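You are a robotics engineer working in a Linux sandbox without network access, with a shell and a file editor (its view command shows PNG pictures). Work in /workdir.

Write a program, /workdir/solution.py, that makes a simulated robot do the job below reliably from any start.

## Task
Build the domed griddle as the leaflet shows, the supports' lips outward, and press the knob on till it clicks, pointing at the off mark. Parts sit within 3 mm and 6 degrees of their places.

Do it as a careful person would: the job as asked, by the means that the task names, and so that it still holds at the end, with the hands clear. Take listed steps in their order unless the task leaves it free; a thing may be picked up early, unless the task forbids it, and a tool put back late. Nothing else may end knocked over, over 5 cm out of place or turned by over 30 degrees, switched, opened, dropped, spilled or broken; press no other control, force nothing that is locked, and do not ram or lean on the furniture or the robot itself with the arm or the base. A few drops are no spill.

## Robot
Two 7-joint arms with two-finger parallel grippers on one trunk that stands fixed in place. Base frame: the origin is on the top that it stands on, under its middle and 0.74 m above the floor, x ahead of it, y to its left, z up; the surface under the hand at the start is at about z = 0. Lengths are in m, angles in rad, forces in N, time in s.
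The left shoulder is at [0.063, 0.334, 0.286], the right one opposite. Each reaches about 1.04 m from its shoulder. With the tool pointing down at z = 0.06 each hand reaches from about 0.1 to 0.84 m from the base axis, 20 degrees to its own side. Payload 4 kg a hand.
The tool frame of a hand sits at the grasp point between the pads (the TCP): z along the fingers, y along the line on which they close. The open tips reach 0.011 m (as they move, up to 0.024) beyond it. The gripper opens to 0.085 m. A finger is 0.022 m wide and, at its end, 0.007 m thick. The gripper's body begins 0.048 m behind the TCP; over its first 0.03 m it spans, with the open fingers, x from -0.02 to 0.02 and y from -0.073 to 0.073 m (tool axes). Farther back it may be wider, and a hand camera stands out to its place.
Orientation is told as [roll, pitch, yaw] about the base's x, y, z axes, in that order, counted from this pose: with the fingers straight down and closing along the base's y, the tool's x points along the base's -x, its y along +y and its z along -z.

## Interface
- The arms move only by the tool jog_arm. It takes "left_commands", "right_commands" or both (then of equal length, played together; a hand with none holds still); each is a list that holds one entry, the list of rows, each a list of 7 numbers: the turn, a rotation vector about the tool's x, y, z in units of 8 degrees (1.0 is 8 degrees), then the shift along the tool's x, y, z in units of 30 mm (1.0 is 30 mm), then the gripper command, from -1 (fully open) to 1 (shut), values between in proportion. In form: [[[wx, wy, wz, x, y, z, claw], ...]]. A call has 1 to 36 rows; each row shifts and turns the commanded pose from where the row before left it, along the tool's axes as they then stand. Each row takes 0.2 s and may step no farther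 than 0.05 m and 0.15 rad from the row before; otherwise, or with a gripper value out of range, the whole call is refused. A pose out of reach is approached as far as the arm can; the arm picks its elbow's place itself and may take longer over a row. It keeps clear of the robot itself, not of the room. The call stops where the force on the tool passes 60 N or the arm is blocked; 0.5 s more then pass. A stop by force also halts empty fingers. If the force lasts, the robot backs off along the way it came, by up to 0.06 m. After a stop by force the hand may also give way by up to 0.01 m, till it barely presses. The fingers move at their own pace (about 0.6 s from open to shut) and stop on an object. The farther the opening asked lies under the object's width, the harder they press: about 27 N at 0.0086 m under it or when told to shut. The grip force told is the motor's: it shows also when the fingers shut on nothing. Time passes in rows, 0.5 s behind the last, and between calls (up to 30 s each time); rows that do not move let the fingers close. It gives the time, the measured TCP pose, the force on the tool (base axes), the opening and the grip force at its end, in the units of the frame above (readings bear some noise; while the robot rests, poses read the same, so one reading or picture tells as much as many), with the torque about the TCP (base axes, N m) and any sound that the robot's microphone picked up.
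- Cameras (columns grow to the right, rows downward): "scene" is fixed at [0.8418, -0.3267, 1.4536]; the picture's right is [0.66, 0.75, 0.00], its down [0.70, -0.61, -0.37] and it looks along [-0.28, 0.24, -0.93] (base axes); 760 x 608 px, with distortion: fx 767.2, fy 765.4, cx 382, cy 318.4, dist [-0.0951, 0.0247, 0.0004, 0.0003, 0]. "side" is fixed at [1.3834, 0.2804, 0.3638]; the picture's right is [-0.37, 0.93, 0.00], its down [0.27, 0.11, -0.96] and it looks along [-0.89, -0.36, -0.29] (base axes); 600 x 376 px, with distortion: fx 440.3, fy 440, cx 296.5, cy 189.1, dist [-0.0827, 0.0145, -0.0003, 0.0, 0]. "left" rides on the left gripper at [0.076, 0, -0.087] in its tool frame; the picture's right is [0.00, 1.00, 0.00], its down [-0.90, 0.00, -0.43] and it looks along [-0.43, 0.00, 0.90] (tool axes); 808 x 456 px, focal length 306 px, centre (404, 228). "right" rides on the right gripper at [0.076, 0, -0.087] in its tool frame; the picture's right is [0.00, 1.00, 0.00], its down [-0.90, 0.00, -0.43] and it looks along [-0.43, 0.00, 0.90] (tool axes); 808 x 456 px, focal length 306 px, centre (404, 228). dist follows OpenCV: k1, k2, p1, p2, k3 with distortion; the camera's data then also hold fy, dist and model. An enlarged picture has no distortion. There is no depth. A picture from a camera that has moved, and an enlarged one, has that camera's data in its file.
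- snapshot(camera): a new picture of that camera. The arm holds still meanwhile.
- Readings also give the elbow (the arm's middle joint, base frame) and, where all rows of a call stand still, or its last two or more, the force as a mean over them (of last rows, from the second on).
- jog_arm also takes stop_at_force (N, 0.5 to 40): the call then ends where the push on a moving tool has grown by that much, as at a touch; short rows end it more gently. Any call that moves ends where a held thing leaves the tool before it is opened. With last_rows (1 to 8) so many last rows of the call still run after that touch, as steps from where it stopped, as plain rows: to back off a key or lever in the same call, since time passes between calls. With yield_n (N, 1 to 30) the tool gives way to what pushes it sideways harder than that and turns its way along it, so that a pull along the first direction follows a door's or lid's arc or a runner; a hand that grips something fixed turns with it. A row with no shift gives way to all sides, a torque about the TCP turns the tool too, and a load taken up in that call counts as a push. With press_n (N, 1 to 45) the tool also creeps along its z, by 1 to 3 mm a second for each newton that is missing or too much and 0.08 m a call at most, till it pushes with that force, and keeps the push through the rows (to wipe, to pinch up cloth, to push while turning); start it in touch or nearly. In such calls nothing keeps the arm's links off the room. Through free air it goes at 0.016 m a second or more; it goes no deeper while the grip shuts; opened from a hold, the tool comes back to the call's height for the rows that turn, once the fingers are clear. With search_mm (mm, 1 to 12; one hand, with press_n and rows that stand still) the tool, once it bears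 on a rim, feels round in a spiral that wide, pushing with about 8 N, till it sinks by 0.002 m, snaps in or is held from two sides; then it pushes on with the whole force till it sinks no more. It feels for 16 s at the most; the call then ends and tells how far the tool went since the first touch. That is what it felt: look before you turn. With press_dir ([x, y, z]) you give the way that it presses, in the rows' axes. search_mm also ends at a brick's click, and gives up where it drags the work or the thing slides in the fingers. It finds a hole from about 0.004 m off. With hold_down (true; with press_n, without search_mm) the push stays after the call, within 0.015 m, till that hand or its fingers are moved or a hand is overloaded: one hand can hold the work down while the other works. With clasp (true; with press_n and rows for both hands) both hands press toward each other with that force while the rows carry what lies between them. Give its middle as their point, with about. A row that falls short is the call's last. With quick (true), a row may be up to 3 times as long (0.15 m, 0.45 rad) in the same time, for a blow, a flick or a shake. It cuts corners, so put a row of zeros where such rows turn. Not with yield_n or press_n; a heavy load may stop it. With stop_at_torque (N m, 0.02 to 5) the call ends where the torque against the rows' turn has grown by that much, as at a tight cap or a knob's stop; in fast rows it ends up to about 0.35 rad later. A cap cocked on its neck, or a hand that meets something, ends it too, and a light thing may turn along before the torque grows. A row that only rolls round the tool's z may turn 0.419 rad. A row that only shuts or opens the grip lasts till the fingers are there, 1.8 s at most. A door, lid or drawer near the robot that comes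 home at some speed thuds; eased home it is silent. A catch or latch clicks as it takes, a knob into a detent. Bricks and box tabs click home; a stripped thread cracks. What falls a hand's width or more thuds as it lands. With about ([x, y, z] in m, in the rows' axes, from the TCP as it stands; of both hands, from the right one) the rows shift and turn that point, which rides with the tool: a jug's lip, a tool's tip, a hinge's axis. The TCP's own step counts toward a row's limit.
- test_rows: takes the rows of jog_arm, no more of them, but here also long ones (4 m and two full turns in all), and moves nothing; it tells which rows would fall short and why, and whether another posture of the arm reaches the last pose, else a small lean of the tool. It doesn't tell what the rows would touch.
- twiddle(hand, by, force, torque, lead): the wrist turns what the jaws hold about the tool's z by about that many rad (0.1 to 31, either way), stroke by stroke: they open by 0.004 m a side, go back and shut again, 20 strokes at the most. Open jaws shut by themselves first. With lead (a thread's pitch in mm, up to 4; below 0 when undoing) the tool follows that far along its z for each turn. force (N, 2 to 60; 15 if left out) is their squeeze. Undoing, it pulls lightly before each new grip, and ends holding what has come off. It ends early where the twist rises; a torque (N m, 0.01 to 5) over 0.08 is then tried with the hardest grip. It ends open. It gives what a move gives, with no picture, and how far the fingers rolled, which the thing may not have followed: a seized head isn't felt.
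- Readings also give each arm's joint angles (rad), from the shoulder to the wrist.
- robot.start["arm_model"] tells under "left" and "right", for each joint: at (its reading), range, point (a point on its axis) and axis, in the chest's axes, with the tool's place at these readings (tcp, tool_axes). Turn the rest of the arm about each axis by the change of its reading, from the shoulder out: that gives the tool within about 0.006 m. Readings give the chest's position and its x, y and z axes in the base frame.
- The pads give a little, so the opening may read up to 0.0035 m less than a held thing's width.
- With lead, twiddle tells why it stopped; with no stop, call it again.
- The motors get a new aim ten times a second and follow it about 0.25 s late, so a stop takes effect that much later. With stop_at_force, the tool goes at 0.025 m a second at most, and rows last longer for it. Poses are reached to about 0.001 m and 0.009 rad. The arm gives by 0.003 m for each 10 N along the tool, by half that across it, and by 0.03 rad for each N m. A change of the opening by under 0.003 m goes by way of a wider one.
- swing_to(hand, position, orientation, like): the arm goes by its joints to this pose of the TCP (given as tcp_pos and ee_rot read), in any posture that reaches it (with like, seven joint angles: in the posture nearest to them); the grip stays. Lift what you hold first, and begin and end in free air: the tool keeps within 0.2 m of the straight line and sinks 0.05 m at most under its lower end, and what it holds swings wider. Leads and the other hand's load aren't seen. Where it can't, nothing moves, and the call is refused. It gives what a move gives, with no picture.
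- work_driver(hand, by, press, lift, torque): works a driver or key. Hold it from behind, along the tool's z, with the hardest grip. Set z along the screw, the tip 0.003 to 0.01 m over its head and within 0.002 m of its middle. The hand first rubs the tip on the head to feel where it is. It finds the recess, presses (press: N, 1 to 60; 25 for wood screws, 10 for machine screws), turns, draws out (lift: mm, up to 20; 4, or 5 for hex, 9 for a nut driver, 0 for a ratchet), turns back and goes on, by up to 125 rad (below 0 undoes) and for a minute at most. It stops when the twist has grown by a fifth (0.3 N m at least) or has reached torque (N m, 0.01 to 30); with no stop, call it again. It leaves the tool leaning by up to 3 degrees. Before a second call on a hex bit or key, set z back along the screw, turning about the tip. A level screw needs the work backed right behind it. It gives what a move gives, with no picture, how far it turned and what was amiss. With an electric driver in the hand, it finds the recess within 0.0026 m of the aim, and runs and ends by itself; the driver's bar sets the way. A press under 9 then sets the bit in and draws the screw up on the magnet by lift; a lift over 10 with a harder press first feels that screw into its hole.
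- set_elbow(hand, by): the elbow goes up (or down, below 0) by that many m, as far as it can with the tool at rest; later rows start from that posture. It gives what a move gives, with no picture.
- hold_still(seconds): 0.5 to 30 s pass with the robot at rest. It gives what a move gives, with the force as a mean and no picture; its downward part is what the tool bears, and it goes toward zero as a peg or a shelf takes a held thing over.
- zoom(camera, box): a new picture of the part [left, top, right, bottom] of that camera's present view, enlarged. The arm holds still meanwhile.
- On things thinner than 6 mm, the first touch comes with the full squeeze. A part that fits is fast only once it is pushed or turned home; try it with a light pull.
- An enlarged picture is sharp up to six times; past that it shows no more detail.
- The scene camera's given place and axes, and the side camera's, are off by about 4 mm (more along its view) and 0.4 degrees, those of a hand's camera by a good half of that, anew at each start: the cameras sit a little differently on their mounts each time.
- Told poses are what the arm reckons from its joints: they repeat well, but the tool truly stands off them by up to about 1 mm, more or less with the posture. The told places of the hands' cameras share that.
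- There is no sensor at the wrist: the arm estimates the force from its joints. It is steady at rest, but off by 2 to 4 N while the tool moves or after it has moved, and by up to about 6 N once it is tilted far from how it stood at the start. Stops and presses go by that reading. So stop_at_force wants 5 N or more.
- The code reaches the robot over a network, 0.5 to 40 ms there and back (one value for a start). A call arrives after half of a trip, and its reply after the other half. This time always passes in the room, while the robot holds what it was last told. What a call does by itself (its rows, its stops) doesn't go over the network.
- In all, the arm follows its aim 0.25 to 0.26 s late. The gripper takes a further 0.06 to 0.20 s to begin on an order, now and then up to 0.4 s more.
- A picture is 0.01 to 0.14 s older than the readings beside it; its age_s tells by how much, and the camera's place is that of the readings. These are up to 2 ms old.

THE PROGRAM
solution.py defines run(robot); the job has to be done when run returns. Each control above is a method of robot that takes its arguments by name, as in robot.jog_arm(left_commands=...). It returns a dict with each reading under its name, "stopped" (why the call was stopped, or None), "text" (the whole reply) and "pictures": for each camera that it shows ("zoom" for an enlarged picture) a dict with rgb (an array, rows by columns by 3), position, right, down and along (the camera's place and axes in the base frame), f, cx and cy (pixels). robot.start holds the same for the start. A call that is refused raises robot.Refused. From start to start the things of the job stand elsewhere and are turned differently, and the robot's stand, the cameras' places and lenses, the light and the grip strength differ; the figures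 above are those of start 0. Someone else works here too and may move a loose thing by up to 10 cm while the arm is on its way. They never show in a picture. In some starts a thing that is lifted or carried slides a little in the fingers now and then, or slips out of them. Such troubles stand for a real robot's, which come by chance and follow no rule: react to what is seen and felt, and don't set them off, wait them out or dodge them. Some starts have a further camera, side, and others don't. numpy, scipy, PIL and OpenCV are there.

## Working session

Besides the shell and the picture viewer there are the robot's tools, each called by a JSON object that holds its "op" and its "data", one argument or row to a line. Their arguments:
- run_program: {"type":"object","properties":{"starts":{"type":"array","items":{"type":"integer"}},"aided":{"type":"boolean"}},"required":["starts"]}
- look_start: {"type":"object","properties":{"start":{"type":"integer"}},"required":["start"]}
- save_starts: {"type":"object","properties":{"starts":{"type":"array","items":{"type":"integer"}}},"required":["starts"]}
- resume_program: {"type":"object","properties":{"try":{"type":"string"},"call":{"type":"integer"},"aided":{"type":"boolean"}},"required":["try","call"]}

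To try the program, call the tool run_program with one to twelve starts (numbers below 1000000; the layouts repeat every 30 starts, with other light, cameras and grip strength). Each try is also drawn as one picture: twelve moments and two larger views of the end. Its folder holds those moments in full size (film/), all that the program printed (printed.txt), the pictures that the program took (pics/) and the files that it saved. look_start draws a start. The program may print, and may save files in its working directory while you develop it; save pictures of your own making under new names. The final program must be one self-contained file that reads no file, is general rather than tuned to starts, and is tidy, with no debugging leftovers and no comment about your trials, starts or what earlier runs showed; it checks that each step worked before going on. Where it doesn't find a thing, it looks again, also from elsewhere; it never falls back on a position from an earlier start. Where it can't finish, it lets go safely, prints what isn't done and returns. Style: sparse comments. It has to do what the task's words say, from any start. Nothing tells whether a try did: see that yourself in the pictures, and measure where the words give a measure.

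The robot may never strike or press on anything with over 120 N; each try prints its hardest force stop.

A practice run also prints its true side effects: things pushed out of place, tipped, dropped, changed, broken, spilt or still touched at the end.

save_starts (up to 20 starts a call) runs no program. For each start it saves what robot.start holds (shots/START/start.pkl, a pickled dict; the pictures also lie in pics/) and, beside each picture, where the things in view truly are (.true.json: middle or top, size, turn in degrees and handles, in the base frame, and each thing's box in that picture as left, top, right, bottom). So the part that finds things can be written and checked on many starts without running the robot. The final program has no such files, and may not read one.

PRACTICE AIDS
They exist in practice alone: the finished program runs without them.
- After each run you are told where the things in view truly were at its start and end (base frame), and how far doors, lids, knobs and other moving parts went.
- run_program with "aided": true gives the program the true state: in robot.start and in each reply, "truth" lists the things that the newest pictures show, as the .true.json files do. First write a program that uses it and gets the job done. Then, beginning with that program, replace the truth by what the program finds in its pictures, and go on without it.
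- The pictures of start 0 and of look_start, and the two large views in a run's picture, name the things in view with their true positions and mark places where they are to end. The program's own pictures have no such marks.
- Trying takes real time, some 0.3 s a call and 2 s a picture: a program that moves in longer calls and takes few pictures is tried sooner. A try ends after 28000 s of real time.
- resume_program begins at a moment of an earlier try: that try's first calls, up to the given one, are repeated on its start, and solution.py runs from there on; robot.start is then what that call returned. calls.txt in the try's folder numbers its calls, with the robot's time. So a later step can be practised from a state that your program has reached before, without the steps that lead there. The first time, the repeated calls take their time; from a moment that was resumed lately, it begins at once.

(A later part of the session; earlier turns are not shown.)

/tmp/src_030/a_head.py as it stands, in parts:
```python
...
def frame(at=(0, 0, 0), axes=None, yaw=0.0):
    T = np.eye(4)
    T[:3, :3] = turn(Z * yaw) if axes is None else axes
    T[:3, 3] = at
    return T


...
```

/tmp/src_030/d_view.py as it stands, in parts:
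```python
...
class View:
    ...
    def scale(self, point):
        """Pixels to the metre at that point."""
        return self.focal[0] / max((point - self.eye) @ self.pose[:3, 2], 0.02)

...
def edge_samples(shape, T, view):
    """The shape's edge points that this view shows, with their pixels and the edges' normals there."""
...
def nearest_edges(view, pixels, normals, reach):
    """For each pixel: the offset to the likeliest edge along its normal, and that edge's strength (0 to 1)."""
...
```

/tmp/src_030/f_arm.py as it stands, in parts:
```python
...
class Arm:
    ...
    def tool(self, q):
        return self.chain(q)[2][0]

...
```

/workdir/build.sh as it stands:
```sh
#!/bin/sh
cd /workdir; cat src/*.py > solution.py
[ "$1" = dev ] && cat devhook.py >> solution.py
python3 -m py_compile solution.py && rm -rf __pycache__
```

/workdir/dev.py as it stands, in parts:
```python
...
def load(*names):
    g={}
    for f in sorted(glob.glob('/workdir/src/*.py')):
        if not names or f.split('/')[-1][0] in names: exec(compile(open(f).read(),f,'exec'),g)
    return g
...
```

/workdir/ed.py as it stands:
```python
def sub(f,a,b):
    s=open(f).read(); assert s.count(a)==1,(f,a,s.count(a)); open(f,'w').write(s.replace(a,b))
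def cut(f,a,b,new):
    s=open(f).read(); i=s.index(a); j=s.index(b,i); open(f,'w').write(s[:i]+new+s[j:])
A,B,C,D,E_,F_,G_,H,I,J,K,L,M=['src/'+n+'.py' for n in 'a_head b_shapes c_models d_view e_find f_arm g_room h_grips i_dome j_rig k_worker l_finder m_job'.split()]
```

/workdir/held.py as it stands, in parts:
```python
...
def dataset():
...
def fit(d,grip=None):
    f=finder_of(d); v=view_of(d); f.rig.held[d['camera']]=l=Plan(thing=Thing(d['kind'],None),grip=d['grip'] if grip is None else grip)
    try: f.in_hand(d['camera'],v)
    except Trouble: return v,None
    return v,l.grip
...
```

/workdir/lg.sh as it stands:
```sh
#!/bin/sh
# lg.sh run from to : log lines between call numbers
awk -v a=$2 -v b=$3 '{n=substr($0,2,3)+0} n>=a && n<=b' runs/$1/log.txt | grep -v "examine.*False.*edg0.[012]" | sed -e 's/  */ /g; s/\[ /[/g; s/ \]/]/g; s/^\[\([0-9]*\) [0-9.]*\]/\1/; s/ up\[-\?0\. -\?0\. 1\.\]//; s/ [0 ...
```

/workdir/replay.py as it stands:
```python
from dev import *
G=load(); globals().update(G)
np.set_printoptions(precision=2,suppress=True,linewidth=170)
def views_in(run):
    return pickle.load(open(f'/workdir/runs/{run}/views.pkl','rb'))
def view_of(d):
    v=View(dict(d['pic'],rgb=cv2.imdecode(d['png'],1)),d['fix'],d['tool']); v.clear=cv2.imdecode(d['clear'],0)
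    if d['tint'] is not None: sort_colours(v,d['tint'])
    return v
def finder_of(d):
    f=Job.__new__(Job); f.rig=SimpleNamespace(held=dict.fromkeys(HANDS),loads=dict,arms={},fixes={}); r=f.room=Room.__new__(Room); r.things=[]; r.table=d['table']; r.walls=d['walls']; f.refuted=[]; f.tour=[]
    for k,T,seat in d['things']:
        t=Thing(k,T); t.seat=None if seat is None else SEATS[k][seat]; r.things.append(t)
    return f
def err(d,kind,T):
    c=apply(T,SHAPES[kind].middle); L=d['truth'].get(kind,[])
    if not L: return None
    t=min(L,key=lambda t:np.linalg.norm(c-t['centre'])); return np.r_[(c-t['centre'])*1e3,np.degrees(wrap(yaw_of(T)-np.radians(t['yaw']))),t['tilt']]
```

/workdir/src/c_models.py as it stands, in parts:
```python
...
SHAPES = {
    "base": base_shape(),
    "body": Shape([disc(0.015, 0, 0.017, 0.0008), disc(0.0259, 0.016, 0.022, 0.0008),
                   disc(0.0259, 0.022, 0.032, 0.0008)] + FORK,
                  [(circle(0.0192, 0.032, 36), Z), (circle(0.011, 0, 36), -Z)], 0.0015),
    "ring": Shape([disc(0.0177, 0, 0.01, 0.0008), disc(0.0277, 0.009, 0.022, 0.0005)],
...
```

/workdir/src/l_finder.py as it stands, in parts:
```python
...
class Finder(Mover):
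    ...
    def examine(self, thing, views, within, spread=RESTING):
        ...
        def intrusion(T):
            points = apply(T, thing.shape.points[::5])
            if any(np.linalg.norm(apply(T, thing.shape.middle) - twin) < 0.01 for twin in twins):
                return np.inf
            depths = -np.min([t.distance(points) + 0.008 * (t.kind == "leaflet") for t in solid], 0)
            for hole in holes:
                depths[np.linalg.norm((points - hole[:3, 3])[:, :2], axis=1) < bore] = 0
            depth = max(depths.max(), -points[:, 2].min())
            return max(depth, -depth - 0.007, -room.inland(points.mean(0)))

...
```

View /tmp/m.png

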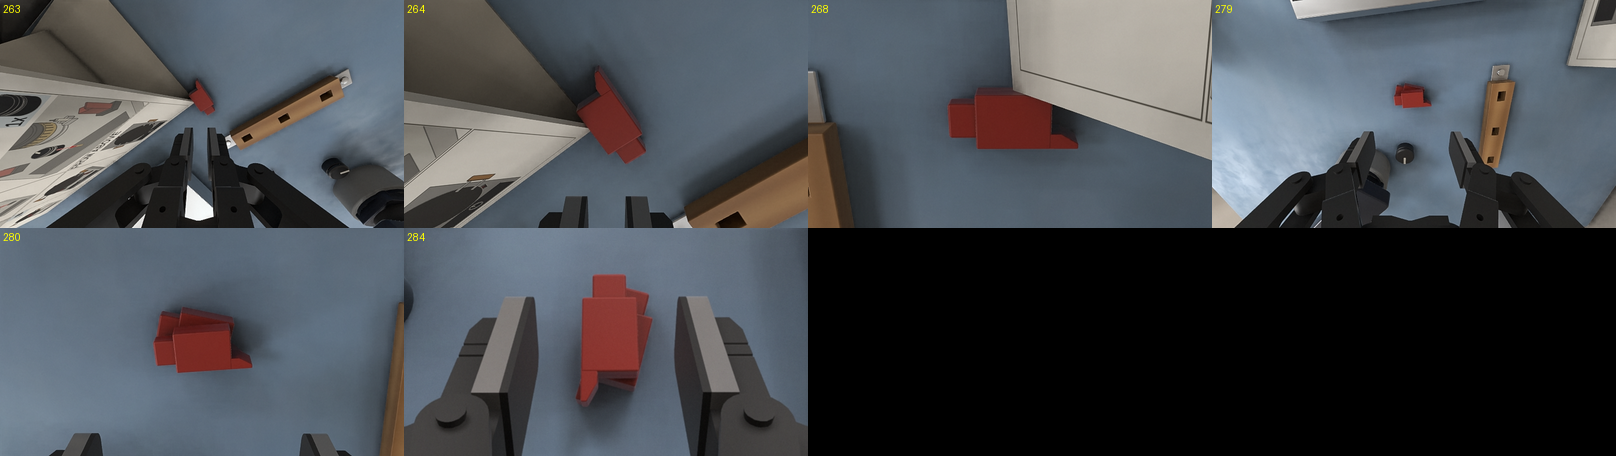

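```bash
cd /workdir && export OMP_NUM_THREADS=1 OPENBLAS_NUM_THREADS=1 && python3 - <<'EOF'
from ed import *
sub(L,"-depth - 0.007,","-depth - 0.012,")
EOF
diff -r /tmp/src_030 src; sed -i 's/^FORCE = .*/FORCE = 0.3/' devhook.py && ./build.sh dev
```

```text
diff -r /tmp/src_030/c_models.py src/c_models.py
46c46
< POINTER = rectangle([-0.0017, 0.0017], [0.001, 0.0145], 0.0214)
---
> POINTER = rectangle([-0.0017, 0.0017], [0.0008, 0.0152], 0.0215)
diff -r /tmp/src_030/e_find.py src/e_find.py
225c225
<     intrusion(T) tells how deep the part would be in other things.
---
>     intrusion(T) tells how deep the part would be in other things, or how far it would float.
diff -r /tmp/src_030/l_finder.py src/l_finder.py
208,209c208,209
<         room, kind, (x, y, z) = self.room, thing.kind, thing.middle
<         holes = [room.one("base").pose @ seat for seat in room.free_seats(kind)]
---
>         room, base, kind, (x, y, z) = self.room, self.room.one("base"), thing.kind, thing.middle
>         holes = [base.pose @ seat for seat in room.free_seats(kind)]
214c214,215
<         levels = [PLATE * (z > PLATE - 0.004)]
---
>         inset = (PLATE_HALF - np.abs(apply(inv(base.pose), thing.middle)[:2])).min()
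>         levels = [0] if z < PLATE - 0.004 or inset < -within else [PLATE] if inset > within else [0, PLATE]
230c231,232
<             return max(depths.max(), -points[:, 2].min(), -room.inland(points.mean(0)))
---
>             depth = max(depths.max(), -points[:, 2].min())
>             return max(depth, -depth - 0.012, -room.inland(points.mean(0)))
diff -r /tmp/src_030/m_job.py src/m_job.py
55a56,57
>                 if len(thing.trail) > 1:
>                     self.forget(thing)
107c109,113
<         load.grip = max(filter(None, fits), key=lambda seen: seen.score).pose
---
>         best = max(filter(None, fits), key=lambda seen: seen.score)
>         if kind == "knob":
>             spun = [best.pose @ frame(yaw=yaw) for yaw in np.radians(sorted(range(-180, 180, 3), key=abs))]
>             best = fit(max(spun, key=lambda grip: pointer_light(view, view.tool @ grip)), 1) or best
>         load.grip = best.pose
```

{"op": "run_program", "data": {
  "starts": [142,138,145,147,103,104,109,112,116,121],
  "aided": true
}}

```text
start 142: the program ran to its end; ended at 658 s after 397 calls; force stops 0; side effects: none; picture: runs/032_start142/film.png
truly, at the start (base frame, m): griddle base middle [0.353, 0.18, 0.034], turned -78.0 degrees; burner body middle [0.184, -0.049, 0.016], turned -37.0 degrees; flame ring middle [0.251, -0.176, 0.011], turned -158.0 degrees; burner cap middle [0.348, -0.14, 0.009], turned -59.0 degrees; dome support middle [0.457, -0.042, 0.026], turned 58.0 degrees; dome support middle [0.57, -0.076, 0.026], turned 1.0 degrees; dome support middle [0.524, -0.192, 0.026], turned 30.0 degrees; griddle dome middle [0.3, 0.561, 0.028], turned 34.0 degrees; control knob middle [0.407, -0.026, 0.011], turned 152.0 degrees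; leaflet middle [0.659, 0.208, 0.133], turned -93.0 degrees
truly, at the end (base frame, m): griddle base middle [0.353, 0.18, 0.034], turned -78.0 degrees; burner body middle [0.376, 0.178, 0.04], turned -78.0 degrees; flame ring middle [0.374, 0.185, 0.059], turned -135.0 degrees; burner cap middle [0.375, 0.185, 0.072], turned -62.0 degrees; dome support middle [0.345, 0.092, 0.067], turned -108.0 degrees; dome support middle [0.31, 0.257, 0.067], turned 132.0 degrees; dome support middle [0.469, 0.205, 0.067], turned 12.0 degrees; griddle dome middle [0.374, 0.185, 0.11], turned 102.0 degrees; control knob middle [0.25, 0.159, 0.052], turned -78.0 degrees; leaflet middle [0.659, 0.208, 0.133], turned -93.0 degrees
Trouble: the support slipped out of the fingers
Trouble: the support slipped out of the fingers
Trouble: the support slipped out of the fingers
Trouble: the support slipped out of the fingers
Trouble: the support slipped out of the fingers
Trouble: the support isn't where it was
Trouble: the support slipped out of the fingers
Trouble: the knob slipped out of the fingers
The griddle is built.
calls 397 clock 657.7

start 138: the program ran to its end; ended at 480 s after 282 calls; force stops 0; side effects: none; picture: runs/032_start138/film.png
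truly, at the start (base frame, m): griddle base middle [0.336, 0.145, 0.034], turned -133.0 degrees; burner body middle [0.153, 0.078, 0.016], turned -132.0 degrees; flame ring middle [0.238, -0.202, 0.011], turned -31.0 degrees; burner cap middle [0.077, -0.153, 0.009], turned -137.0 degrees; dome support middle [0.191, -0.005, 0.026], turned 55.0 degrees; dome support middle [0.125, -0.009, 0.026], turned -163.0 degrees; dome support middle [0.19, -0.281, 0.026], turned 82.0 degrees; griddle dome middle [0.587, 0.371, 0.028], turned 60.0 degrees; control knob middle [0.059, 0.095, 0.011], turned 157.0 degrees; leaflet middle [0.552, -0.024, 0.133], turned -137.0 degrees
truly, at the end (base frame, m): griddle base middle [0.336, 0.145, 0.034], turned -133.0 degrees; burner body middle [0.348, 0.124, 0.04], turned -132.0 degrees; flame ring middle [0.352, 0.129, 0.059], turned 31.0 degrees; burner cap middle [0.352, 0.13, 0.072], turned 145.0 degrees; dome support middle [0.424, 0.063, 0.067], turned -43.0 degrees; dome support middle [0.261, 0.101, 0.067], turned -162.0 degrees; dome support middle [0.374, 0.224, 0.067], turned 77.0 degrees; griddle dome middle [0.352, 0.13, 0.11], turned 48.0 degrees; control knob middle [0.259, 0.216, 0.052], turned -133.0 degrees; leaflet middle [0.552, -0.024, 0.133], turned -137.0 degrees
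Trouble: the cap slipped out of the fingers
Trouble: the cap isn't where it was
Trouble: the support slipped out of the fingers
Trouble: the support slipped out of the fingers
The griddle is built.
calls 282 clock 479.4

start 145: the program ran to its end; ended at 695 s after 398 calls; force stops 0; side effects: none; picture: runs/032_start145/film.png
truly, at the start (base frame, m): griddle base middle [0.513, 0.031, 0.034], turned 92.0 degrees; burner body middle [0.245, 0.009, 0.016], turned -103.0 degrees; flame ring middle [0.066, -0.229, 0.011], turned -79.0 degrees; burner cap middle [0.372, -0.138, 0.009], turned 88.0 degrees; dome support middle [0.28, -0.185, 0.031], turned 180.0 degrees; dome support middle [0.307, -0.129, 0.026], turned 126.0 degrees; dome support middle [0.086, -0.145, 0.026], turned -107.0 degrees; griddle dome middle [0.851, 0.073, 0.028], turned -39.0 degrees; control knob middle [0.248, -0.083, 0.011], turned 177.0 degrees; leaflet middle [0.577, -0.328, 0.133], turned 177.0 degrees
truly, at the end (base frame, m): griddle base middle [0.513, 0.031, 0.034], turned 92.0 degrees; burner body middle [0.49, 0.037, 0.04], turned 92.0 degrees; flame ring middle [0.49, 0.031, 0.059], turned 164.0 degrees; burner cap middle [0.491, 0.031, 0.072], turned -28.0 degrees; dome support middle [0.394, 0.026, 0.067], turned -178.0 degrees; dome support middle [0.536, 0.116, 0.067], turned 62.0 degrees; dome support middle [0.542, -0.052, 0.067], turned -58.0 degrees; griddle dome middle [0.491, 0.031, 0.11], turned -88.0 degrees; control knob middle [0.618, 0.035, 0.052], turned 92.0 degrees; leaflet middle [0.577, -0.328, 0.133], turned 177.0 degrees
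Trouble: the cap slipped out of the fingers
Trouble: the cap isn't where it was
Trouble: the support slipped out of the fingers
Trouble: the support slipped out of the fingers
Trouble: the support isn't where it was
Trouble: the support slipped out of the fingers
Trouble: the support slipped out of the fingers
Trouble: the support slipped out of the fingers
Trouble: the knob slipped out of the fingers
The griddle is built.
calls 398 clock 694.5

start 147: the program ran to its end; ended at 749 s after 414 calls; force stops 0; side effects: none; picture: runs/032_start147/film.png
truly, at the start (base frame, m): griddle base middle [0.372, 0.183, 0.034], turned -118.0 degrees; burner body middle [0.592, -0.148, 0.016], turned 20.0 degrees; flame ring middle [0.104, -0.05, 0.011], turned 143.0 degrees; burner cap middle [0.411, -0.208, 0.009], turned -5.0 degrees; dome support middle [0.538, -0.038, 0.026], turned 41.0 degrees; dome support middle [0.515, -0.079, 0.026], turned 115.0 degrees; dome support middle [0.636, -0.084, 0.026], turned 108.0 degrees; griddle dome middle [0.346, 0.571, 0.028], turned -174.0 degrees; control knob middle [0.264, -0.022, 0.011], turned -52.0 degrees; leaflet middle [0.671, 0.21, 0.133], turned -89.0 degrees
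truly, at the end (base frame, m): griddle base middle [0.372, 0.183, 0.034], turned -118.0 degrees; burner body middle [0.389, 0.167, 0.04], turned -118.0 degrees; flame ring middle [0.392, 0.173, 0.059], turned 71.0 degrees; burner cap middle [0.392, 0.174, 0.072], turned 28.0 degrees; dome support middle [0.478, 0.127, 0.067], turned -28.0 degrees; dome support middle [0.31, 0.12, 0.067], turned -148.0 degrees; dome support middle [0.389, 0.269, 0.067], turned 92.0 degrees; griddle dome middle [0.392, 0.173, 0.11], turned -118.0 degrees; control knob middle [0.279, 0.232, 0.052], turned -119.0 degrees; leaflet middle [0.671, 0.21, 0.133], turned -89.0 degrees
Trouble: the body slipped out of the fingers
Trouble: the body doesn't go in
Trouble: the support isn't gripped
Trouble: the support slipped out of the fingers
Trouble: the support slipped out of the fingers
Trouble: the support isn't where it was
Trouble: the support slipped out of the fingers
The griddle is built.
calls 414 clock 748.5

start 103: the program ran to its end; ended at 437 s after 268 calls; force stops 0; side effects: none; picture: runs/032_start103/film.png
truly, at the start (base frame, m): griddle base middle [0.573, -0.019, 0.034], turned -162.0 degrees; burner body middle [0.303, 0.015, 0.016], turned 100.0 degrees; flame ring middle [0.117, 0.119, 0.011], turned 54.0 degrees; burner cap middle [-0.003, -0.16, 0.009], turned -158.0 degrees; dome support middle [0.295, -0.115, 0.026], turned -103.0 degrees; dome support middle [0.264, -0.057, 0.026], turned 30.0 degrees; dome support middle [0.211, -0.304, 0.026], turned 174.0 degrees; griddle dome middle [0.883, -0.09, 0.028], turned 93.0 degrees; control knob middle [0.149, -0.064, 0.011], turned 95.0 degrees; leaflet middle [0.519, -0.323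, 0.133], turned -175.0 degrees
truly, at the end (base frame, m): griddle base middle [0.573, -0.019, 0.034], turned -162.0 degrees; burner body middle [0.573, -0.042, 0.04], turned -163.0 degrees; flame ring middle [0.58, -0.04, 0.059], turned 11.0 degrees; burner cap middle [0.581, -0.04, 0.072], turned -80.0 degrees; dome support middle [0.61, -0.133, 0.067], turned -72.0 degrees; dome support middle [0.646, 0.031, 0.067], turned 47.0 degrees; dome support middle [0.485, -0.019, 0.067], turned 167.0 degrees; griddle dome middle [0.58, -0.04, 0.11], turned 17.0 degrees; control knob middle [0.541, 0.082, 0.052], turned -162.0 degrees; leaflet middle [0.519, -0.323, 0.133], turned -175.0 degrees
Trouble: the support slipped out of the fingers
Trouble: the knob slipped out of the fingers
The griddle is built.
calls 268 clock 437.2

start 104: the program ran to its end; ended at 818 s after 442 calls; force stops 0; side effects: none; picture: runs/032_start104/film.png
truly, at the start (base frame, m): griddle base middle [0.468, 0.012, 0.034], turned -17.0 degrees; burner body middle [0.218, -0.011, 0.016], turned 15.0 degrees; flame ring middle [0.221, 0.112, 0.011], turned -179.0 degrees; burner cap middle [0.187, -0.099, 0.009], turned 100.0 degrees; dome support middle [0.354, -0.211, 0.026], turned -141.0 degrees; dome support middle [0.315, -0.343, 0.026], turned 118.0 degrees; dome support middle [0.242, -0.272, 0.026], turned -164.0 degrees; griddle dome middle [0.801, 0.046, 0.028], turned 166.0 degrees; control knob middle [0.263, -0.121, 0.011], turned 143.0 degrees; leaflet middle [0.561, -0.351, 0.133], turned 178.0 degrees
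truly, at the end (base frame, m): griddle base middle [0.468, 0.012, 0.034], turned -17.0 degrees; burner body middle [0.481, 0.032, 0.04], turned -17.0 degrees; flame ring middle [0.474, 0.034, 0.059], turned 136.0 degrees; burner cap middle [0.475, 0.034, 0.072], turned 101.0 degrees; dome support middle [0.541, -0.038, 0.067], turned -47.0 degrees; dome support middle [0.503, 0.126, 0.067], turned 73.0 degrees; dome support middle [0.38, 0.012, 0.067], turned -168.0 degrees; griddle dome middle [0.475, 0.033, 0.11], turned 163.0 degrees; control knob middle [0.437, -0.089, 0.052], turned -17.0 degrees; leaflet middle [0.561, -0.351, 0.133], turned 178.0 degrees
Trouble: the body slipped out of the fingers
Trouble: the cap isn't gripped
Trouble: the cap isn't where it was
Trouble: the cap slipped out of the fingers
Trouble: the cap slipped out of the fingers
Trouble: the cap slipped out of the fingers
Trouble: the support slipped out of the fingers
Trouble: the support can't be put there with this grip
Trouble: the support can't be put there with this grip
Trouble: the knob slipped out of the fingers
The griddle is built.
calls 442 clock 818.1

start 109: the program ran to its end; ended at 392 s after 247 calls; force stops 0; side effects: none; picture: runs/032_start109/film.png
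truly, at the start (base frame, m): griddle base middle [0.41, 0.213, 0.034], turned -92.0 degrees; burner body middle [0.16, 0.092, 0.016], turned 3.0 degrees; flame ring middle [0.293, -0.176, 0.011], turned -50.0 degrees; burner cap middle [0.327, 0.0, 0.009], turned 135.0 degrees; dome support middle [0.42, -0.042, 0.026], turned 117.0 degrees; dome support middle [0.411, -0.08, 0.011], turned -164.0 degrees; dome support middle [0.374, -0.198, 0.026], turned -134.0 degrees; griddle dome middle [0.385, 0.493, 0.028], turned -159.0 degrees; control knob middle [0.375, -0.138, 0.011], turned -82.0 degrees; leaflet middle [0.664, 0.2, 0.133], turned -90.0 degrees
truly, at the end (base frame, m): griddle base middle [0.41, 0.213, 0.034], turned -92.0 degrees; burner body middle [0.433, 0.204, 0.04], turned -93.0 degrees; flame ring middle [0.434, 0.212, 0.059], turned -8.0 degrees; burner cap middle [0.434, 0.212, 0.072], turned -172.0 degrees; dome support middle [0.388, 0.298, 0.067], turned 118.0 degrees; dome support middle [0.381, 0.13, 0.067], turned -122.0 degrees; dome support middle [0.53, 0.208, 0.067], turned -2.0 degrees; griddle dome middle [0.434, 0.212, 0.11], turned -92.0 degrees; control knob middle [0.305, 0.217, 0.052], turned -91.0 degrees; leaflet middle [0.664, 0.2, 0.133], turned -90.0 degrees
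Trouble: the ring slipped out of the fingers
Trouble: the cap slipped out of the fingers
The griddle is built.
calls 247 clock 391.4

start 112: the program ran to its end; ended at 458 s after 290 calls; force stops 0; side effects: none; picture: runs/032_start112/film.png
truly, at the start (base frame, m): griddle base middle [0.353, 0.18, 0.034], turned -78.0 degrees; burner body middle [0.184, -0.049, 0.016], turned -37.0 degrees; flame ring middle [0.251, -0.177, 0.011], turned -158.0 degrees; burner cap middle [0.348, -0.14, 0.009], turned -59.0 degrees; dome support middle [0.457, -0.042, 0.026], turned 58.0 degrees; dome support middle [0.57, -0.076, 0.026], turned 1.0 degrees; dome support middle [0.524, -0.192, 0.026], turned 30.0 degrees; griddle dome middle [0.3, 0.561, 0.028], turned 34.0 degrees; control knob middle [0.407, -0.026, 0.011], turned 152.0 degrees; leaflet middle [0.659, 0.208, 0.133], turned -94.0 degrees
truly, at the end (base frame, m): griddle base middle [0.353, 0.18, 0.034], turned -78.0 degrees; burner body middle [0.376, 0.178, 0.04], turned -78.0 degrees; flame ring middle [0.374, 0.185, 0.059], turned -131.0 degrees; burner cap middle [0.375, 0.185, 0.072], turned -66.0 degrees; dome support middle [0.469, 0.205, 0.067], turned 12.0 degrees; dome support middle [0.345, 0.092, 0.067], turned -108.0 degrees; dome support middle [0.31, 0.257, 0.067], turned 132.0 degrees; griddle dome middle [0.375, 0.185, 0.11], turned 102.0 degrees; control knob middle [0.25, 0.159, 0.052], turned -79.0 degrees; leaflet middle [0.659, 0.208, 0.133], turned -94.0 degrees
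Trouble: the body slipped out of the fingers
Trouble: the cap isn't gripped
Trouble: the cap isn't where it was
Trouble: the cap slipped out of the fingers
The griddle is built.
calls 290 clock 457.6

start 116: the program ran to its end; ended at 485 s after 270 calls; force stops 0; side effects: none; picture: runs/032_start116/film.png
truly, at the start (base frame, m): griddle base middle [0.297, 0.178, 0.034], turned 89.0 degrees; burner body middle [0.224, -0.16, 0.016], turned 18.0 degrees; flame ring middle [0.507, -0.295, 0.011], turned -138.0 degrees; burner cap middle [0.331, -0.164, 0.009], turned -80.0 degrees; dome support middle [0.365, -0.098, 0.011], turned -151.0 degrees; dome support middle [0.538, -0.162, 0.026], turned -102.0 degrees; dome support middle [0.603, -0.186, 0.026], turned 61.0 degrees; griddle dome middle [0.289, 0.469, 0.028], turned 101.0 degrees; control knob middle [0.248, -0.056, 0.011], turned -55.0 degrees; leaflet middle [0.592, 0.098, 0.133], turned -95.0 degrees
truly, at the end (base frame, m): griddle base middle [0.297, 0.178, 0.034], turned 89.0 degrees; burner body middle [0.274, 0.185, 0.04], turned 89.0 degrees; flame ring middle [0.275, 0.178, 0.059], turned -141.0 degrees; burner cap middle [0.275, 0.178, 0.072], turned -81.0 degrees; dome support middle [0.177, 0.179, 0.067], turned 179.0 degrees; dome support middle [0.323, 0.261, 0.067], turned 59.0 degrees; dome support middle [0.322, 0.093, 0.067], turned -61.0 degrees; griddle dome middle [0.275, 0.178, 0.11], turned 89.0 degrees; control knob middle [0.402, 0.176, 0.052], turned 90.0 degrees; leaflet middle [0.592, 0.098, 0.133], turned -95.0 degrees
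Trouble: the body slipped out of the fingers
Trouble: the support slipped out of the fingers
Trouble: the support slipped out of the fingers
Trouble: the support slipped out of the fingers
The griddle is built.
calls 270 clock 484.4

start 121: the program ran to its end; ended at 365 s after 222 calls; force stops 0; side effects: none; picture: runs/032_start121/film.png
truly, at the start (base frame, m): griddle base middle [0.347, 0.165, 0.034], turned -134.0 degrees; burner body middle [0.042, 0.109, 0.016], turned 19.0 degrees; flame ring middle [0.161, 0.018, 0.011], turned 3.0 degrees; burner cap middle [0.237, -0.217, 0.009], turned -94.0 degrees; dome support middle [0.252, -0.007, 0.026], turned -104.0 degrees; dome support middle [0.301, -0.119, 0.026], turned -10.0 degrees; dome support middle [0.173, -0.159, 0.031], turned -135.0 degrees; griddle dome middle [0.527, 0.424, 0.028], turned -83.0 degrees; control knob middle [0.082, -0.035, 0.011], turned 128.0 degrees; leaflet middle [0.556, -0.023, 0.133], turned -131.0 degrees
truly, at the end (base frame, m): griddle base middle [0.347, 0.165, 0.034], turned -134.0 degrees; burner body middle [0.358, 0.145, 0.04], turned -133.0 degrees; flame ring middle [0.363, 0.15, 0.059], turned 35.0 degrees; burner cap middle [0.363, 0.149, 0.072], turned -92.0 degrees; dome support middle [0.433, 0.082, 0.067], turned -43.0 degrees; dome support middle [0.385, 0.244, 0.067], turned 76.0 degrees; dome support middle [0.27, 0.122, 0.067], turned -164.0 degrees; griddle dome middle [0.364, 0.15, 0.11], turned -133.0 degrees; control knob middle [0.27, 0.238, 0.052], turned -131.0 degrees; leaflet middle [0.556, -0.023, 0.133], turned -131.0 degrees
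Trouble: the support slipped out of the fingers
The griddle is built.
calls 222 clock 365.2
```

```bash
cd /workdir; grep -h "in_hand knob\|sits knob" runs/032_start*/log.txt | cut -c1-170 | sed 's/  */ /g' | head -50; ./lg.sh 032_start147 20 110 190 | grep -v "^[0-9]* \. swing\|fit \[\|spotted\|measure_base" | head -90
```

```text
[205 340.3] in_hand knob change 1.6mm 0.8deg ERR[ 0. -0.1 0.5] dyaw-0.6 tilt1 0.3s
[211 349.0] sits knob True off [0.2 0.5 0.1] yaw0.3 up[-0. 0. 1.] col0.50 edg0.83 ERR[-0.1 0.1 -0.7] dyaw-0.3 tilt0 0.2s
[219 353.9] sits knob True off [-0.1 0. 0.1] yaw-0.1 up[-0. 0. 1.] col0.52 edg0.75 ERR[ 0.2 -0.2 -0.9] dyaw-0.6 tilt0 0.2s
[242 391.9] sits knob True off [-0.2 -0.2 0.1] yaw0.0 up[-0. 0. 1.] col0.37 edg0.74 ERR[ 0.2 0.3 -0.9] dyaw-0.6 tilt0 0.2s
[378 724.7] in_hand knob change 0.6mm 0.7deg ERR[ 0.3 -0.1 0.2] dyaw-0.2 tilt0 0.3s
[383 732.1] sits knob True off [0.5 1. 0.1] yaw0.1 up[-0.01 0.01 1. ] col0.53 edg0.85 ERR[-0. 0.7 0.2] dyaw0.1 tilt0 0.2s
[390 734.2] sits knob True off [0.2 0.2 0.1] yaw-0.1 up[-0.01 0. 1. ] col0.51 edg0.76 ERR[0.2 0.2 0. ] dyaw-0.1 tilt0 0.2s
[416 776.0] sits knob True off [0.3 0. 0.1] yaw-0.1 up[0. 0. 1.] col0.60 edg0.71 ERR[-0. 0. -0.1] dyaw-0.0 tilt0 0.2s
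[208 336.9] in_hand knob change 1.1mm 2.1deg ERR[ 0.2 -0.5 1. ] dyaw-1.4 tilt0 0.3s
[213 344.8] sits knob True off [-0.2 0.2 0.1] yaw1.1 up[-0. 0. 1.] col0.54 edg0.81 ERR[-0.1 -1.1 0.2] dyaw0.1 tilt0 0.2s
[221 348.6] sits knob True off [-0.1 0. 0.1] yaw1.2 up[-0. -0. 1.] col0.41 edg0.90 ERR[-0.9 -1.3 0.2] dyaw0.1 tilt0 0.2s
[223 369.2] in_hand knob change 1.4mm 0.8deg ERR[-0.5 0.3 1.1] dyaw0.5 tilt0 0.3s
[230 379.2] sits knob True off [0.3 0.3 0.1] yaw-0.0 up[ 0.01 -0. 1. ] col0.53 edg0.79 ERR[-0.5 -0. 0. ] dyaw0.7 tilt0 0.2s
[237 381.6] sits knob True off [-0.4 0.3 0. ] yaw-0.5 up[ 0. -0.01 1. ] col0.39 edg0.89 ERR[-0.8 -0.1 -0. ] dyaw0.3 tilt0 0.3s
[261 415.1] sits knob True off [-0.4 0. 0. ] yaw-0.3 up[ 0. -0.01 1. ] col0.31 edg0.90 ERR[-1.2 -0.1 -0. ] dyaw0.5 tilt0 0.2s
[230 425.7] in_hand knob change 0.9mm 0.9deg ERR[-0.8 0.1 0. ] dyaw-0.4 tilt0 0.3s
[236 434.6] sits knob True off [0.1 0.4 0.2] yaw1.0 up[-0.01 0. 1. ] col0.59 edg0.84 ERR[-0.7 0.3 -0.2] dyaw0.2 tilt0 0.2s
[243 436.6] sits knob True off [-0.1 -0. 0.1] yaw1.0 up[-0. -0.01 1. ] col0.56 edg0.88 ERR[-0. -0.3 -0.4] dyaw0.1 tilt0 0.2s
[182 307.3] in_hand knob change 0.7mm 3.1deg ERR[-0.1 0.2 0.1] dyaw-1.8 tilt0 0.3s
[189 316.9] sits knob True off [-0.1 -0.1 0.1] yaw4.6 up[0.01 0. 1. ] col0.38 edg0.78 ERR[ 0.6 -0.4 -0.2] dyaw1.9 tilt0 0.2s
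[196 319.8] sits knob True off [-0.1 0.2 0.1] yaw1.7 up[ 0. -0.01 1. ] col0.43 edg0.85 ERR[ 0.4 0.4 -0.3] dyaw-0.9 tilt0 0.2s
[240 427.4] in_hand knob change 1.9mm 2.3deg ERR[ 0.1 -1. -0.2] dyaw0.0 tilt3 0.3s
[246 435.9] sits knob True off [-0.1 0.5 0.1] yaw-0.3 up[0.01 0. 1. ] col0.48 edg0.83 ERR[-0.3 -0.8 -0.3] dyaw-0.1 tilt0 0.2s
[253 437.9] sits knob True off [0.5 0.4 0.1] yaw-0.4 up[ 0.01 -0. 1. ] col0.47 edg0.84 ERR[-0.4 -0.6 -0.3] dyaw-0.2 tilt0 0.2s
[331 570.1] in_hand knob change 1.4mm 0.9deg ERR[-0.8 0.8 0.6] dyaw-0.3 tilt0 0.3s
[337 579.0] sits knob True off [0.1 0.2 0.1] yaw-0.4 up[ 0. -0. 1.] col0.48 edg0.78 ERR[-0.9 0.3 -0.4] dyaw-0.7 tilt0 0.2s
[344 581.2] sits knob True off [-0.3 0.8 0. ] yaw-0.1 up[-0. -0. 1.] col0.39 edg0.87 ERR[-1. 0.4 -0.4] dyaw-0.3 tilt0 0.2s
[368 614.5] sits knob True off [0.2 0.3 0. ] yaw0.2 up[-0. -0. 1.] col0.31 edg0.87 ERR[-1.1 0.2 -0.3] dyaw-0.2 tilt0 0.2s
[338 591.8] in_hand knob change 2.1mm 1.4deg ERR[0.2 0.9 0.6] dyaw0.2 tilt1 0.3s
[343 599.3] sits knob True off [-0.1 0.2 0.1] yaw-0.4 up[0.01 0. 1. ] col0.09 edg0.90 ERR[ 0.3 0.1 -0.1] dyaw-0.2 tilt0 0.2s
[350 601.3] sits knob True off [0.4 0.2 0.1] yaw-0.3 up[ 0.01 -0.01 1. ] col0.43 edg0.83 ERR[ 1. -0. -0.1] dyaw-0.3 tilt0 0.2s
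[371 643.0] sits knob True off [-0.2 0.2 0.1] yaw-0.1 up[0. 0. 1.] col0.53 edg0.77 ERR[ 0.8 -0.7 -0.2] dyaw0.0 tilt0 0.2s
[352 668.7] in_hand knob change 1.8mm 0.7deg ERR[-0.5 0.9 0.5] dyaw0.8 tilt0 0.3s
[357 676.1] sits knob True off [ 0.1 -0.1 -0.1] yaw-0.4 up[0.01 0. 1. ] col0.54 edg0.83 ERR[-1.1 0.5 -0.1] dyaw0.9 tilt0 0.2s
[364 677.8] sits knob True off [-0.8 -0.4 0.1] yaw-0.9 up[ 0. -0.01 1. ] col-0.13 edg0.87 ERR[-1.5 0.5 -0.2] dyaw0.4 tilt0 0.2s
[388 709.3] sits knob True off [0.2 0.7 0.1] yaw-0.8 up[ 0. -0.01 1. ] col-0.30 edg0.89 ERR[-1.4 0.7 -0.1] dyaw0.5 tilt0 0.2s
20 examine body True col0.57 edg0.83 [585.1 -149.4 0.4] yaw19.7 ERR[-0.4 0.9 0.4] dyaw-0.3 tilt0
21 . jog_a 1 r[585.2 -149.4 114.9] F[-0.7 0.2 0.3] g0.0653 
22 . jog_a 16 stop_=7 r[584.5 -148.7 40.] F[-0.5 0.4 1.] g0.0653 
23 . jog_a 1 r[584.6 -148.7 40.5] F[-0.8 0.4 0.7] g0.052 
24 . jog_a 6 r[585.3 -149.2 115.1] F[-0.8 1.1 -0.1] g0.0515 
24 FORCED DROP body [585.3 -149.2 115.1]
27 . jog_a 2 r[585.3 -149.3 114.6] F[-0.6 0.5 1.1] g0.0 
27 ! fit_part the body slipped out of the fingers
28 . jog_a 1 r[585.3 -149.3 114.6] F[-0.6 0.6 0.8] g0.012 
28 > fit_part body
31 > comb body right
31 examine body True col0.40 edg0.64 [602.4 -150. 0.] yaw14.2 ERR[-1. 0.7 0.] dyaw-0.8 tilt0
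31 examine body False col0.02 edg0.35 [602.3 31. 25.9] yaw15.1 up[0.97 0.26 0.] ERR[-1.9 165. 16.6] dyaw0.1 tilt0
32 examine body True col0.49 edg0.83 [602.3 -150. 0.1] yaw14.6 ERR[-1. 0.7 0.1] dyaw-0.4 tilt0
32 plan_move body right goal[391.2 173.1 24.] yaw-117.7 c1.8 w0.0518 lean0
32 > study body
34 examine support True col0.93 edg0.79 [636.2 -83.6 0.] yaw107.6 ERR[0.3 0.4 -0.1] dyaw-0.4 tilt0
34 examine support True col0.63 edg0.50 [511.2 -23.5 10.9] yaw-59.6 up[1. 0. -0.] ERR[-1.5 -10.4 -0.1] dyaw-147.6 tilt90
35 examine body True col0.54 edg0.81 [602.5 -150. 0.3] yaw14.7 ERR[-0.8 0.7 0.3] dyaw-0.3 tilt0
35 plan_move body right goal[391.2 173.1 24.] yaw-117.7 c1.8 w0.0518 lean0
35 > take
36 . jog_a 1 r[609.1 -150.2 136.1] F[-0.3 1.1 0.7] g0.0647 
38 examine body True col0.53 edg0.88 [602.1 -150.2 0.7] yaw14.6 ERR[-1.2 0.5 0.7] dyaw-0.4 tilt0
39 . jog_a 1 r[601.7 -150.4 115.7] F[-0.3 -0.1 1.5] g0.0647 
40 . jog_a 16 stop_=7 r[602.1 -150.4 40.9] F[0. -0.1 1.8] g0.0647 
41 . jog_a 1 r[601.6 -150.5 40.7] F[-0.1 -0.2 1.5] g0.052 
42 . jog_a 6 r[601.6 -150.1 116.] F[-0.2 0.2 -0.3] g0.052 
45 . jog_a 4 r[391.3 173.1 104.9] F[-0.2 0. -0.9] g0.0515 
47 in_hand body change 0.8mm 1.6deg ERR[0.2 0.2 1.6] dyaw5.6 tilt1
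48 . jog_a 3 r[391.1 172.8 96.3] F[-0.2 -0.5 -0.2] g0.0515 
49 . jog_a 3 r[391.1 172.8 96.5] F[-0.2 -0.6 0.] g0.0515 
50 . jog_a 3 r[392.6 172.3 96.] F[-0.5 0.1 -0.3] g0.0515 
50 settle [1.1 -0.1 -0.4] [-0.03 -0.11 0.05]
51 . jog_a 21 stop_=7 r[394.4 171.1 80.4] F[1.9 -2.1 1.7] g0.0515 STOP in row 11 (right hand): touch 
52 . jog_a 6 press=12 r[394.4 171.4 80.2] F[0.7 -6. 11.8] g0.0515 
53 . jog_a 3 r[391.8 172.2 97.7] F[-0.8 -0.6 -1.4] g0.0515 
53 lower False [0.3 -0.2 34.3]
54 . jog_a 2 r[391.6 172.7 104.1] F[-0.9 0.1 -1.1] g0.0515 
56 in_hand body change 2.6mm 6.0deg ERR[0.2 0.3 0.9] dyaw5.5 tilt6
57 . jog_a 3 r[390.5 172.1 96.] F[-0.8 -0.4 -0.8] g0.0515 
57 settle [0.5 -0.2 0.] [-0.22 -0.26 0.02]
58 . jog_a 21 stop_=7 r[391.6 171.4 79.1] F[-0.1 -1.2 1.3] g0.0515 STOP in row 13 (right hand): touch 
59 . jog_a 6 press=12 searc=3 r[396.6 174. 72.2] F[1. -0.1 1.3] g0.0515 STOP in row 6 (right hand): it sank and bears again, or is held from two sides the right tool went since the first tou
60 . jog_a 4 r[396.4 173.8 104.] F[-0.9 0. -0.9] g0.0515 
60 lower False [6.4 1.5 41.]
61 . jog_a 2 r[389.9 171.9 104.4] F[-1.2 -0.5 -0.7] g0.0515 
63 in_hand body change 3.8mm 7.6deg ERR[3.3 1.1 2.4] dyaw7.9 tilt20
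64 . jog_a 4 r[387.4 171.5 92.1] F[-0.1 0.4 0.1] g0.0515 
64 settle [-0.3 -0.2 -0.4] [0.2 0.4 -0.23]
65 . jog_a 21 stop_=7 r[385.6 172.6 78.8] F[-2.7 1.6 2.4] g0.0515 STOP in row 10 (right hand): touch 
66 . jog_a 6 press=12 searc=3 r[384.3 168.9 78.6] F[-0.9 0.8 0.6] g0.0515 STOP in row 6 (right hand): it sank and bears again, or is held from two sides the right tool went since the first t
67 . jog_a 3 r[384.5 169.2 100.2] F[-1.1 0.3 -1.] g0.0515 
67 lower False [-3.2 -2.5 40.7]
68 . jog_a 2 r[387.4 171.7 99.5] F[-1.6 -0.5 0.] g0.0515 
70 in_hand body change 2.5mm 6.4deg ERR[4.1 0.5 1.1] dyaw8.7 tilt22
71 . jog_a 3 r[386.2 171.9 92.] F[-0.3 0.6 -1.] g0.0515 
72 . jog_a 3 r[386.8 170.9 91.3] F[-0.3 1. -1.1] g0.0515 
73 . jog_a 3 r[386.6 171.6 91.2] F[-0.1 1.1 -0.9] g0.0515 
73 settle [0.2 0.3 -0.4] [-0.04 0.3 -0.11]
74 . jog_a 21 stop_=7 r[385.5 172.4 77.5] F[-2.8 2.2 1.] g0.0515 STOP in row 10 (right hand): touch 
75 . jog_a 6 press=12 searc=3 r[383. 168.1 78.1] F[-0.7 1.3 0.8] g0.0515 STOP in row 6 (right hand): it sank and bears again, or is held from two sides the right tool went since the first to
76 . jog_a 3 r[383.3 167.5 99.1] F[-0.6 0.2 -0.6] g0.0515 
76 lower False [-3.1 -3.8 40.5]
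77 . jog_a 2 r[386.5 171.3 99.3] F[-0.7 -0.7 0.4] g0.0515 
79 in_hand body change 1.1mm 2.8deg ERR[3.6 0.5 0.8] dyaw9.2 tilt20
80 . jog_a 3 r[386.3 171.6 92.4] F[0.1 0.7 -1.] g0.0515 
81 . jog_a 3 r[386.5 171.7 91.1] F[-0.2 0.8 -0.5] g0.0515 
82 . jog_a 3 r[386.5 171.7 91.1] F[-0.4 0.7 -0.5] g0.0515 
82 settle [0.3 0.2 -0.6] [-0.15 0.13 0.09]
83 . jog_a 21 stop_=7 r[384.5 171.7 76.6] F[-2.1 2.7 0.9] g0.0515 STOP in row 11 (right hand): touch 
84 . jog_a 6 press=12 searc=3 r[385.7 171.7 74.9] F[1.7 7.1 5.9] g0.0515 the right tool went since the first touch: [0.001, -0.0004, -0.0018]
85 . jog_a 3 r[383.5 166.9 93.6] F[-1.1 0.1 -1.3] g0.0515 
85 lower False [-2.7 -4.6 34.9]
86 . jog_a 2 r[386.2 171.1 99.8] F[-0.3 -0.5 -0.9] g0.0515 
88 in_hand body change 1.8mm 2.7deg ERR[4.5 1. -2.3] dyaw8.2 tilt27
89 . jog_a 3 r[386.1 171.4 91.9] F[0. -0.8 -1.] g0.0515 
89 settle [0.2 0.2 -0.3] [-0.3 0.37 -0.17]
90 . jog_a 21 stop_=7 r[384.9 171.6 75.1] F[-1.4 0.9 1.8] g0.0515 STOP in row 12 (right hand): touch 
91 . jog_a 6 press=12 searc=3 r[393.3 173.6 69.9] F[1.4 0.9 9.1] g0.0515 the right tool went since the first touch: [0.008, 0.0019, -0.005]
92 . jog_a 4 r[391.3 173.4 94.1] F[-0.6 0.9 -0.7] g0.0515 
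92 lower False [5.4 2.2 34.9]
92 ! fit_part the body doesn't go in
93 . jog_a 6 r[383. 172.2 159.9] F[-0.3 0.3 -0.6] g0.0515 
93 > set_down right
95 . jog_a 5 r[549.6 -269.4 65.2] F[-1.1 0.3 -0.1] g0.0515 
95 > ease_down
96 . jog_a 11 stop_=6 r[550.4 -268.9 39.] F[-1.1 0.3 0.7] g0.0515 STOP in row 9 (right hand): touch 
97 . jog_a 1 r[549.5 -269. 39.2] F[-0.7 -0.2 0.3] g0.0619 
98 . jog_a 8 r[547.8 -254.1 140.3] F[-0.9 0.4 -0.7] g0.0619 
98 > fit_part body
```

```bash
cd /workdir && export OMP_NUM_THREADS=1 OPENBLAS_NUM_THREADS=1 && rm /tmp/held.pkl && cat > t18.py <<'EOF'
from held import *
Bd=SHAPES['body']; out=[]
for d in dataset():
    if d['kind']!='body': continue
    v,g=fit(d)
    if g is None: continue
    e=err(d,'body',v.tool@g)
    if e is None or e[4]>12 or np.linalg.norm(e[:3])>5: continue
    T=v.tool@g@frame(yaw=-np.radians(e[3])); v.blockers=[]
    curve=[];cnt=[]
    for y in np.arange(-14,14.1,1):
        pts,px,n=edge_samples(Bd,T@frame(yaw=np.radians(y)),v); k=np.hypot(pts[:,0],pts[:,1])>0.027
        sc=v.scale(T[:3,3])
        if k.sum()<2: curve.append(0);cnt.append(0);continue
        off,st=nearest_edges(v,px[k],n[k],0.001*sc)
        curve.append((st*(abs(off)<0.0005*sc)).sum()); cnt.append(k.sum())
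    out.append((d['run'],d['call'],e[3],np.array(curve),np.array(cnt)))
pickle.dump(out,open('/tmp/fork.pkl','wb'))
for r,c,e,cu,n in out[::4]: print(r,c,round(e,1),n[14],np.round(cu[2:-2]).astype(int))
EOF
time python3 t18.py
```

```text
017_start12 22 -0.2 79 [18 14 13 15 21 23 28 20 14 17 17 31 63 42 21 22 19 28 36 29 22 14 13 16 18]
018_start0 29 -0.7 32 [ 4  1  1  1  1  6 10 10  1  3  5 24 28  5  2  2  2  8  4  2  1  1  1  6  8]
018_start22 52 0.2 25 [ 7  7  8  8  7  5 12 14  9  4  7 10 22 16  9  4  5  6  6  9  7  3  1  2  3]
018_start43 28 -0.1 82 [14 10  9 11 17 20 29 25  8 15 21 51 61 30 18 18 19 22 18 14 12 15 12  9 13]
018_start9 32 -0.0 16 [ 9  9  6  7  8 10 10 10  8  6  5 10 15 11  5  7  4  6  6  5  4  4  2  3  2]
019_start2 29 0.1 82 [18 14 14 15 18 25 25 29 11 18 17 45 64 27 18 20 19 22 19 11 13 16 15 14 15]
019_start6 86 -0.2 22 [12 10 12 12  8  9 14 12  8  5  6 16 21 11  4  5  6  9 10  9  7  2  2  1  2]
020_start10 82 0.4 82 [13  8  6 10 13 14 24 24 15 14 17 32 68 47 15 21 14 21 14 14  9 10 11 11 11]
020_start15 45 -0.5 82 [13 13 16 14 17 25 26 19 17 13 26 47 47 39 19 21 19 23 24 21 16 15 12  9 21]
020_start19 338 1.2 33 [ 6  5  6  4  6 10  9 15 13  8  7 10 11 29 21  6  5  7  5  8  6  3  3  3  3]
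020_start5 29 0.7 82 [12 14  8 11 13 24 29 33 17  7 13 19 68 68 20 12 13 15 23 25 21 13 12 13 11]
021_start22 31 -5.8 82 [19  9  9 14 18 28 27 27 25 20 15 46 67 38 16 16 20 27 31 22 16 14 17 16 19]
022_start2 29 0.2 82 [17 13 14 16 20 21 30 29 12 19 16 39 57 38 18 14 18 24 23 14 11 14 14 14 12]
022_start5 29 1.0 82 [14 15  7 12 12 19 29 34 22  7 11 14 53 76 28 12 12 15 27 29 23 16 12 12 13]
023_start61 28 0.1 82 [16 13 16 16 14 15 26 29 28 21 21 23 70 57 17 16 22 27 26 18 12 11 17 17 19]
023_start65 69 -0.1 23 [ 1  1  2  1  5  8  7  7  2  3  1 12 18  5  4  4  2 10  8  3  5  3  7  4  4]
023_start69 34 0.9 19 [12 13 13 13 10 13  6 12 12  6  7  3 13 16  9  9  5  9 10  5  4  4  3  4  1]
025_start103 30 0.9 82 [15 16 11 14 11 15 21 29 24  8 20 28 61 68 25 24 17 20 21 19 17 15 12 13  9]
025_start111 30 0.2 23 [ 1  1  2  1  2  6  7  4  3  3  3  6 17 10  3  3  2  3  8  2  3  2  5  4  3]
026_start75 28 0.4 82 [16 11  7 14 18 24 35 25 12 11 12 42 75 48 12 12 13 21 33 22 17 13 10 13 17]
026_start79 28 0.8 82 [16 13 11 12  9 20 27 32 22  5 11 16 58 71 23 10  9 15 22 31 20 15 12  9 14]
026_start85 53 -0.1 82 [14 13 14 12 18 23 25 20 17 22 21 51 69 28 24 11 10 23 23 20 17 14  9 14 17]
032_start104 71 0.6 8 [1 0 1 3 3 3 3 5 4 5 4 5 7 7 6 3 3 3 5 2 2 5 4 6 8]
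032_start121 29 0.3 82 [16 11 14 14 14 17 25 25 27 24 18 23 65 58 21 13 26 26 26 20 17 14 15 14 18]
032_start147 47 5.6 28 [ 9  7 12 11  9  7 12 20  9  5  4  6 26 16  9  5  5 10 12  9  7  5  4  4  3]
real	2m35.970s
user	2m32.554s
sys	0m2.922s
```

```bash
cd /workdir && export OMP_NUM_THREADS=1 OPENBLAS_NUM_THREADS=1 && python3 - <<'EOF'
import pickle,numpy as np
out=pickle.load(open('/tmp/fork.pkl','rb')); print(len(out))
for margin in (2,4,5,6,8):
  for off in (0,6,-6):
    bad=0;worse=0
    for r,c,e,cu,n in out:
        k=14+off
        if off==0: k=13+int(np.argmax(cu[13:16]))
        ks=np.arange(max(k-8,0),min(k+9,29)); b=ks[np.argmax(cu[ks])]
        res=b if cu[b]>cu[k]+margin else k
        bad+=abs(res-14)>2; worse+=abs(res-14)>abs(k-14)+2
    print(margin,off,'bad',bad,'worse',worse)
print(np.percentile([n[14] for *_,n in out],[5,10,25,50]))
EOF
```

```text
99
2 0 bad 0 worse 0
2 6 bad 4 worse 1
2 -6 bad 9 worse 6
4 0 bad 0 worse 0
4 6 bad 4 worse 0
4 -6 bad 11 worse 5
5 0 bad 0 worse 0
5 6 bad 4 worse 0
5 -6 bad 13 worse 4
6 0 bad 0 worse 0
6 6 bad 5 worse 0
6 -6 bad 13 worse 3
8 0 bad 0 worse 0
8 6 bad 12 worse 0
8 -6 bad 17 worse 1
[16.  16.  24.5 40. ]
```

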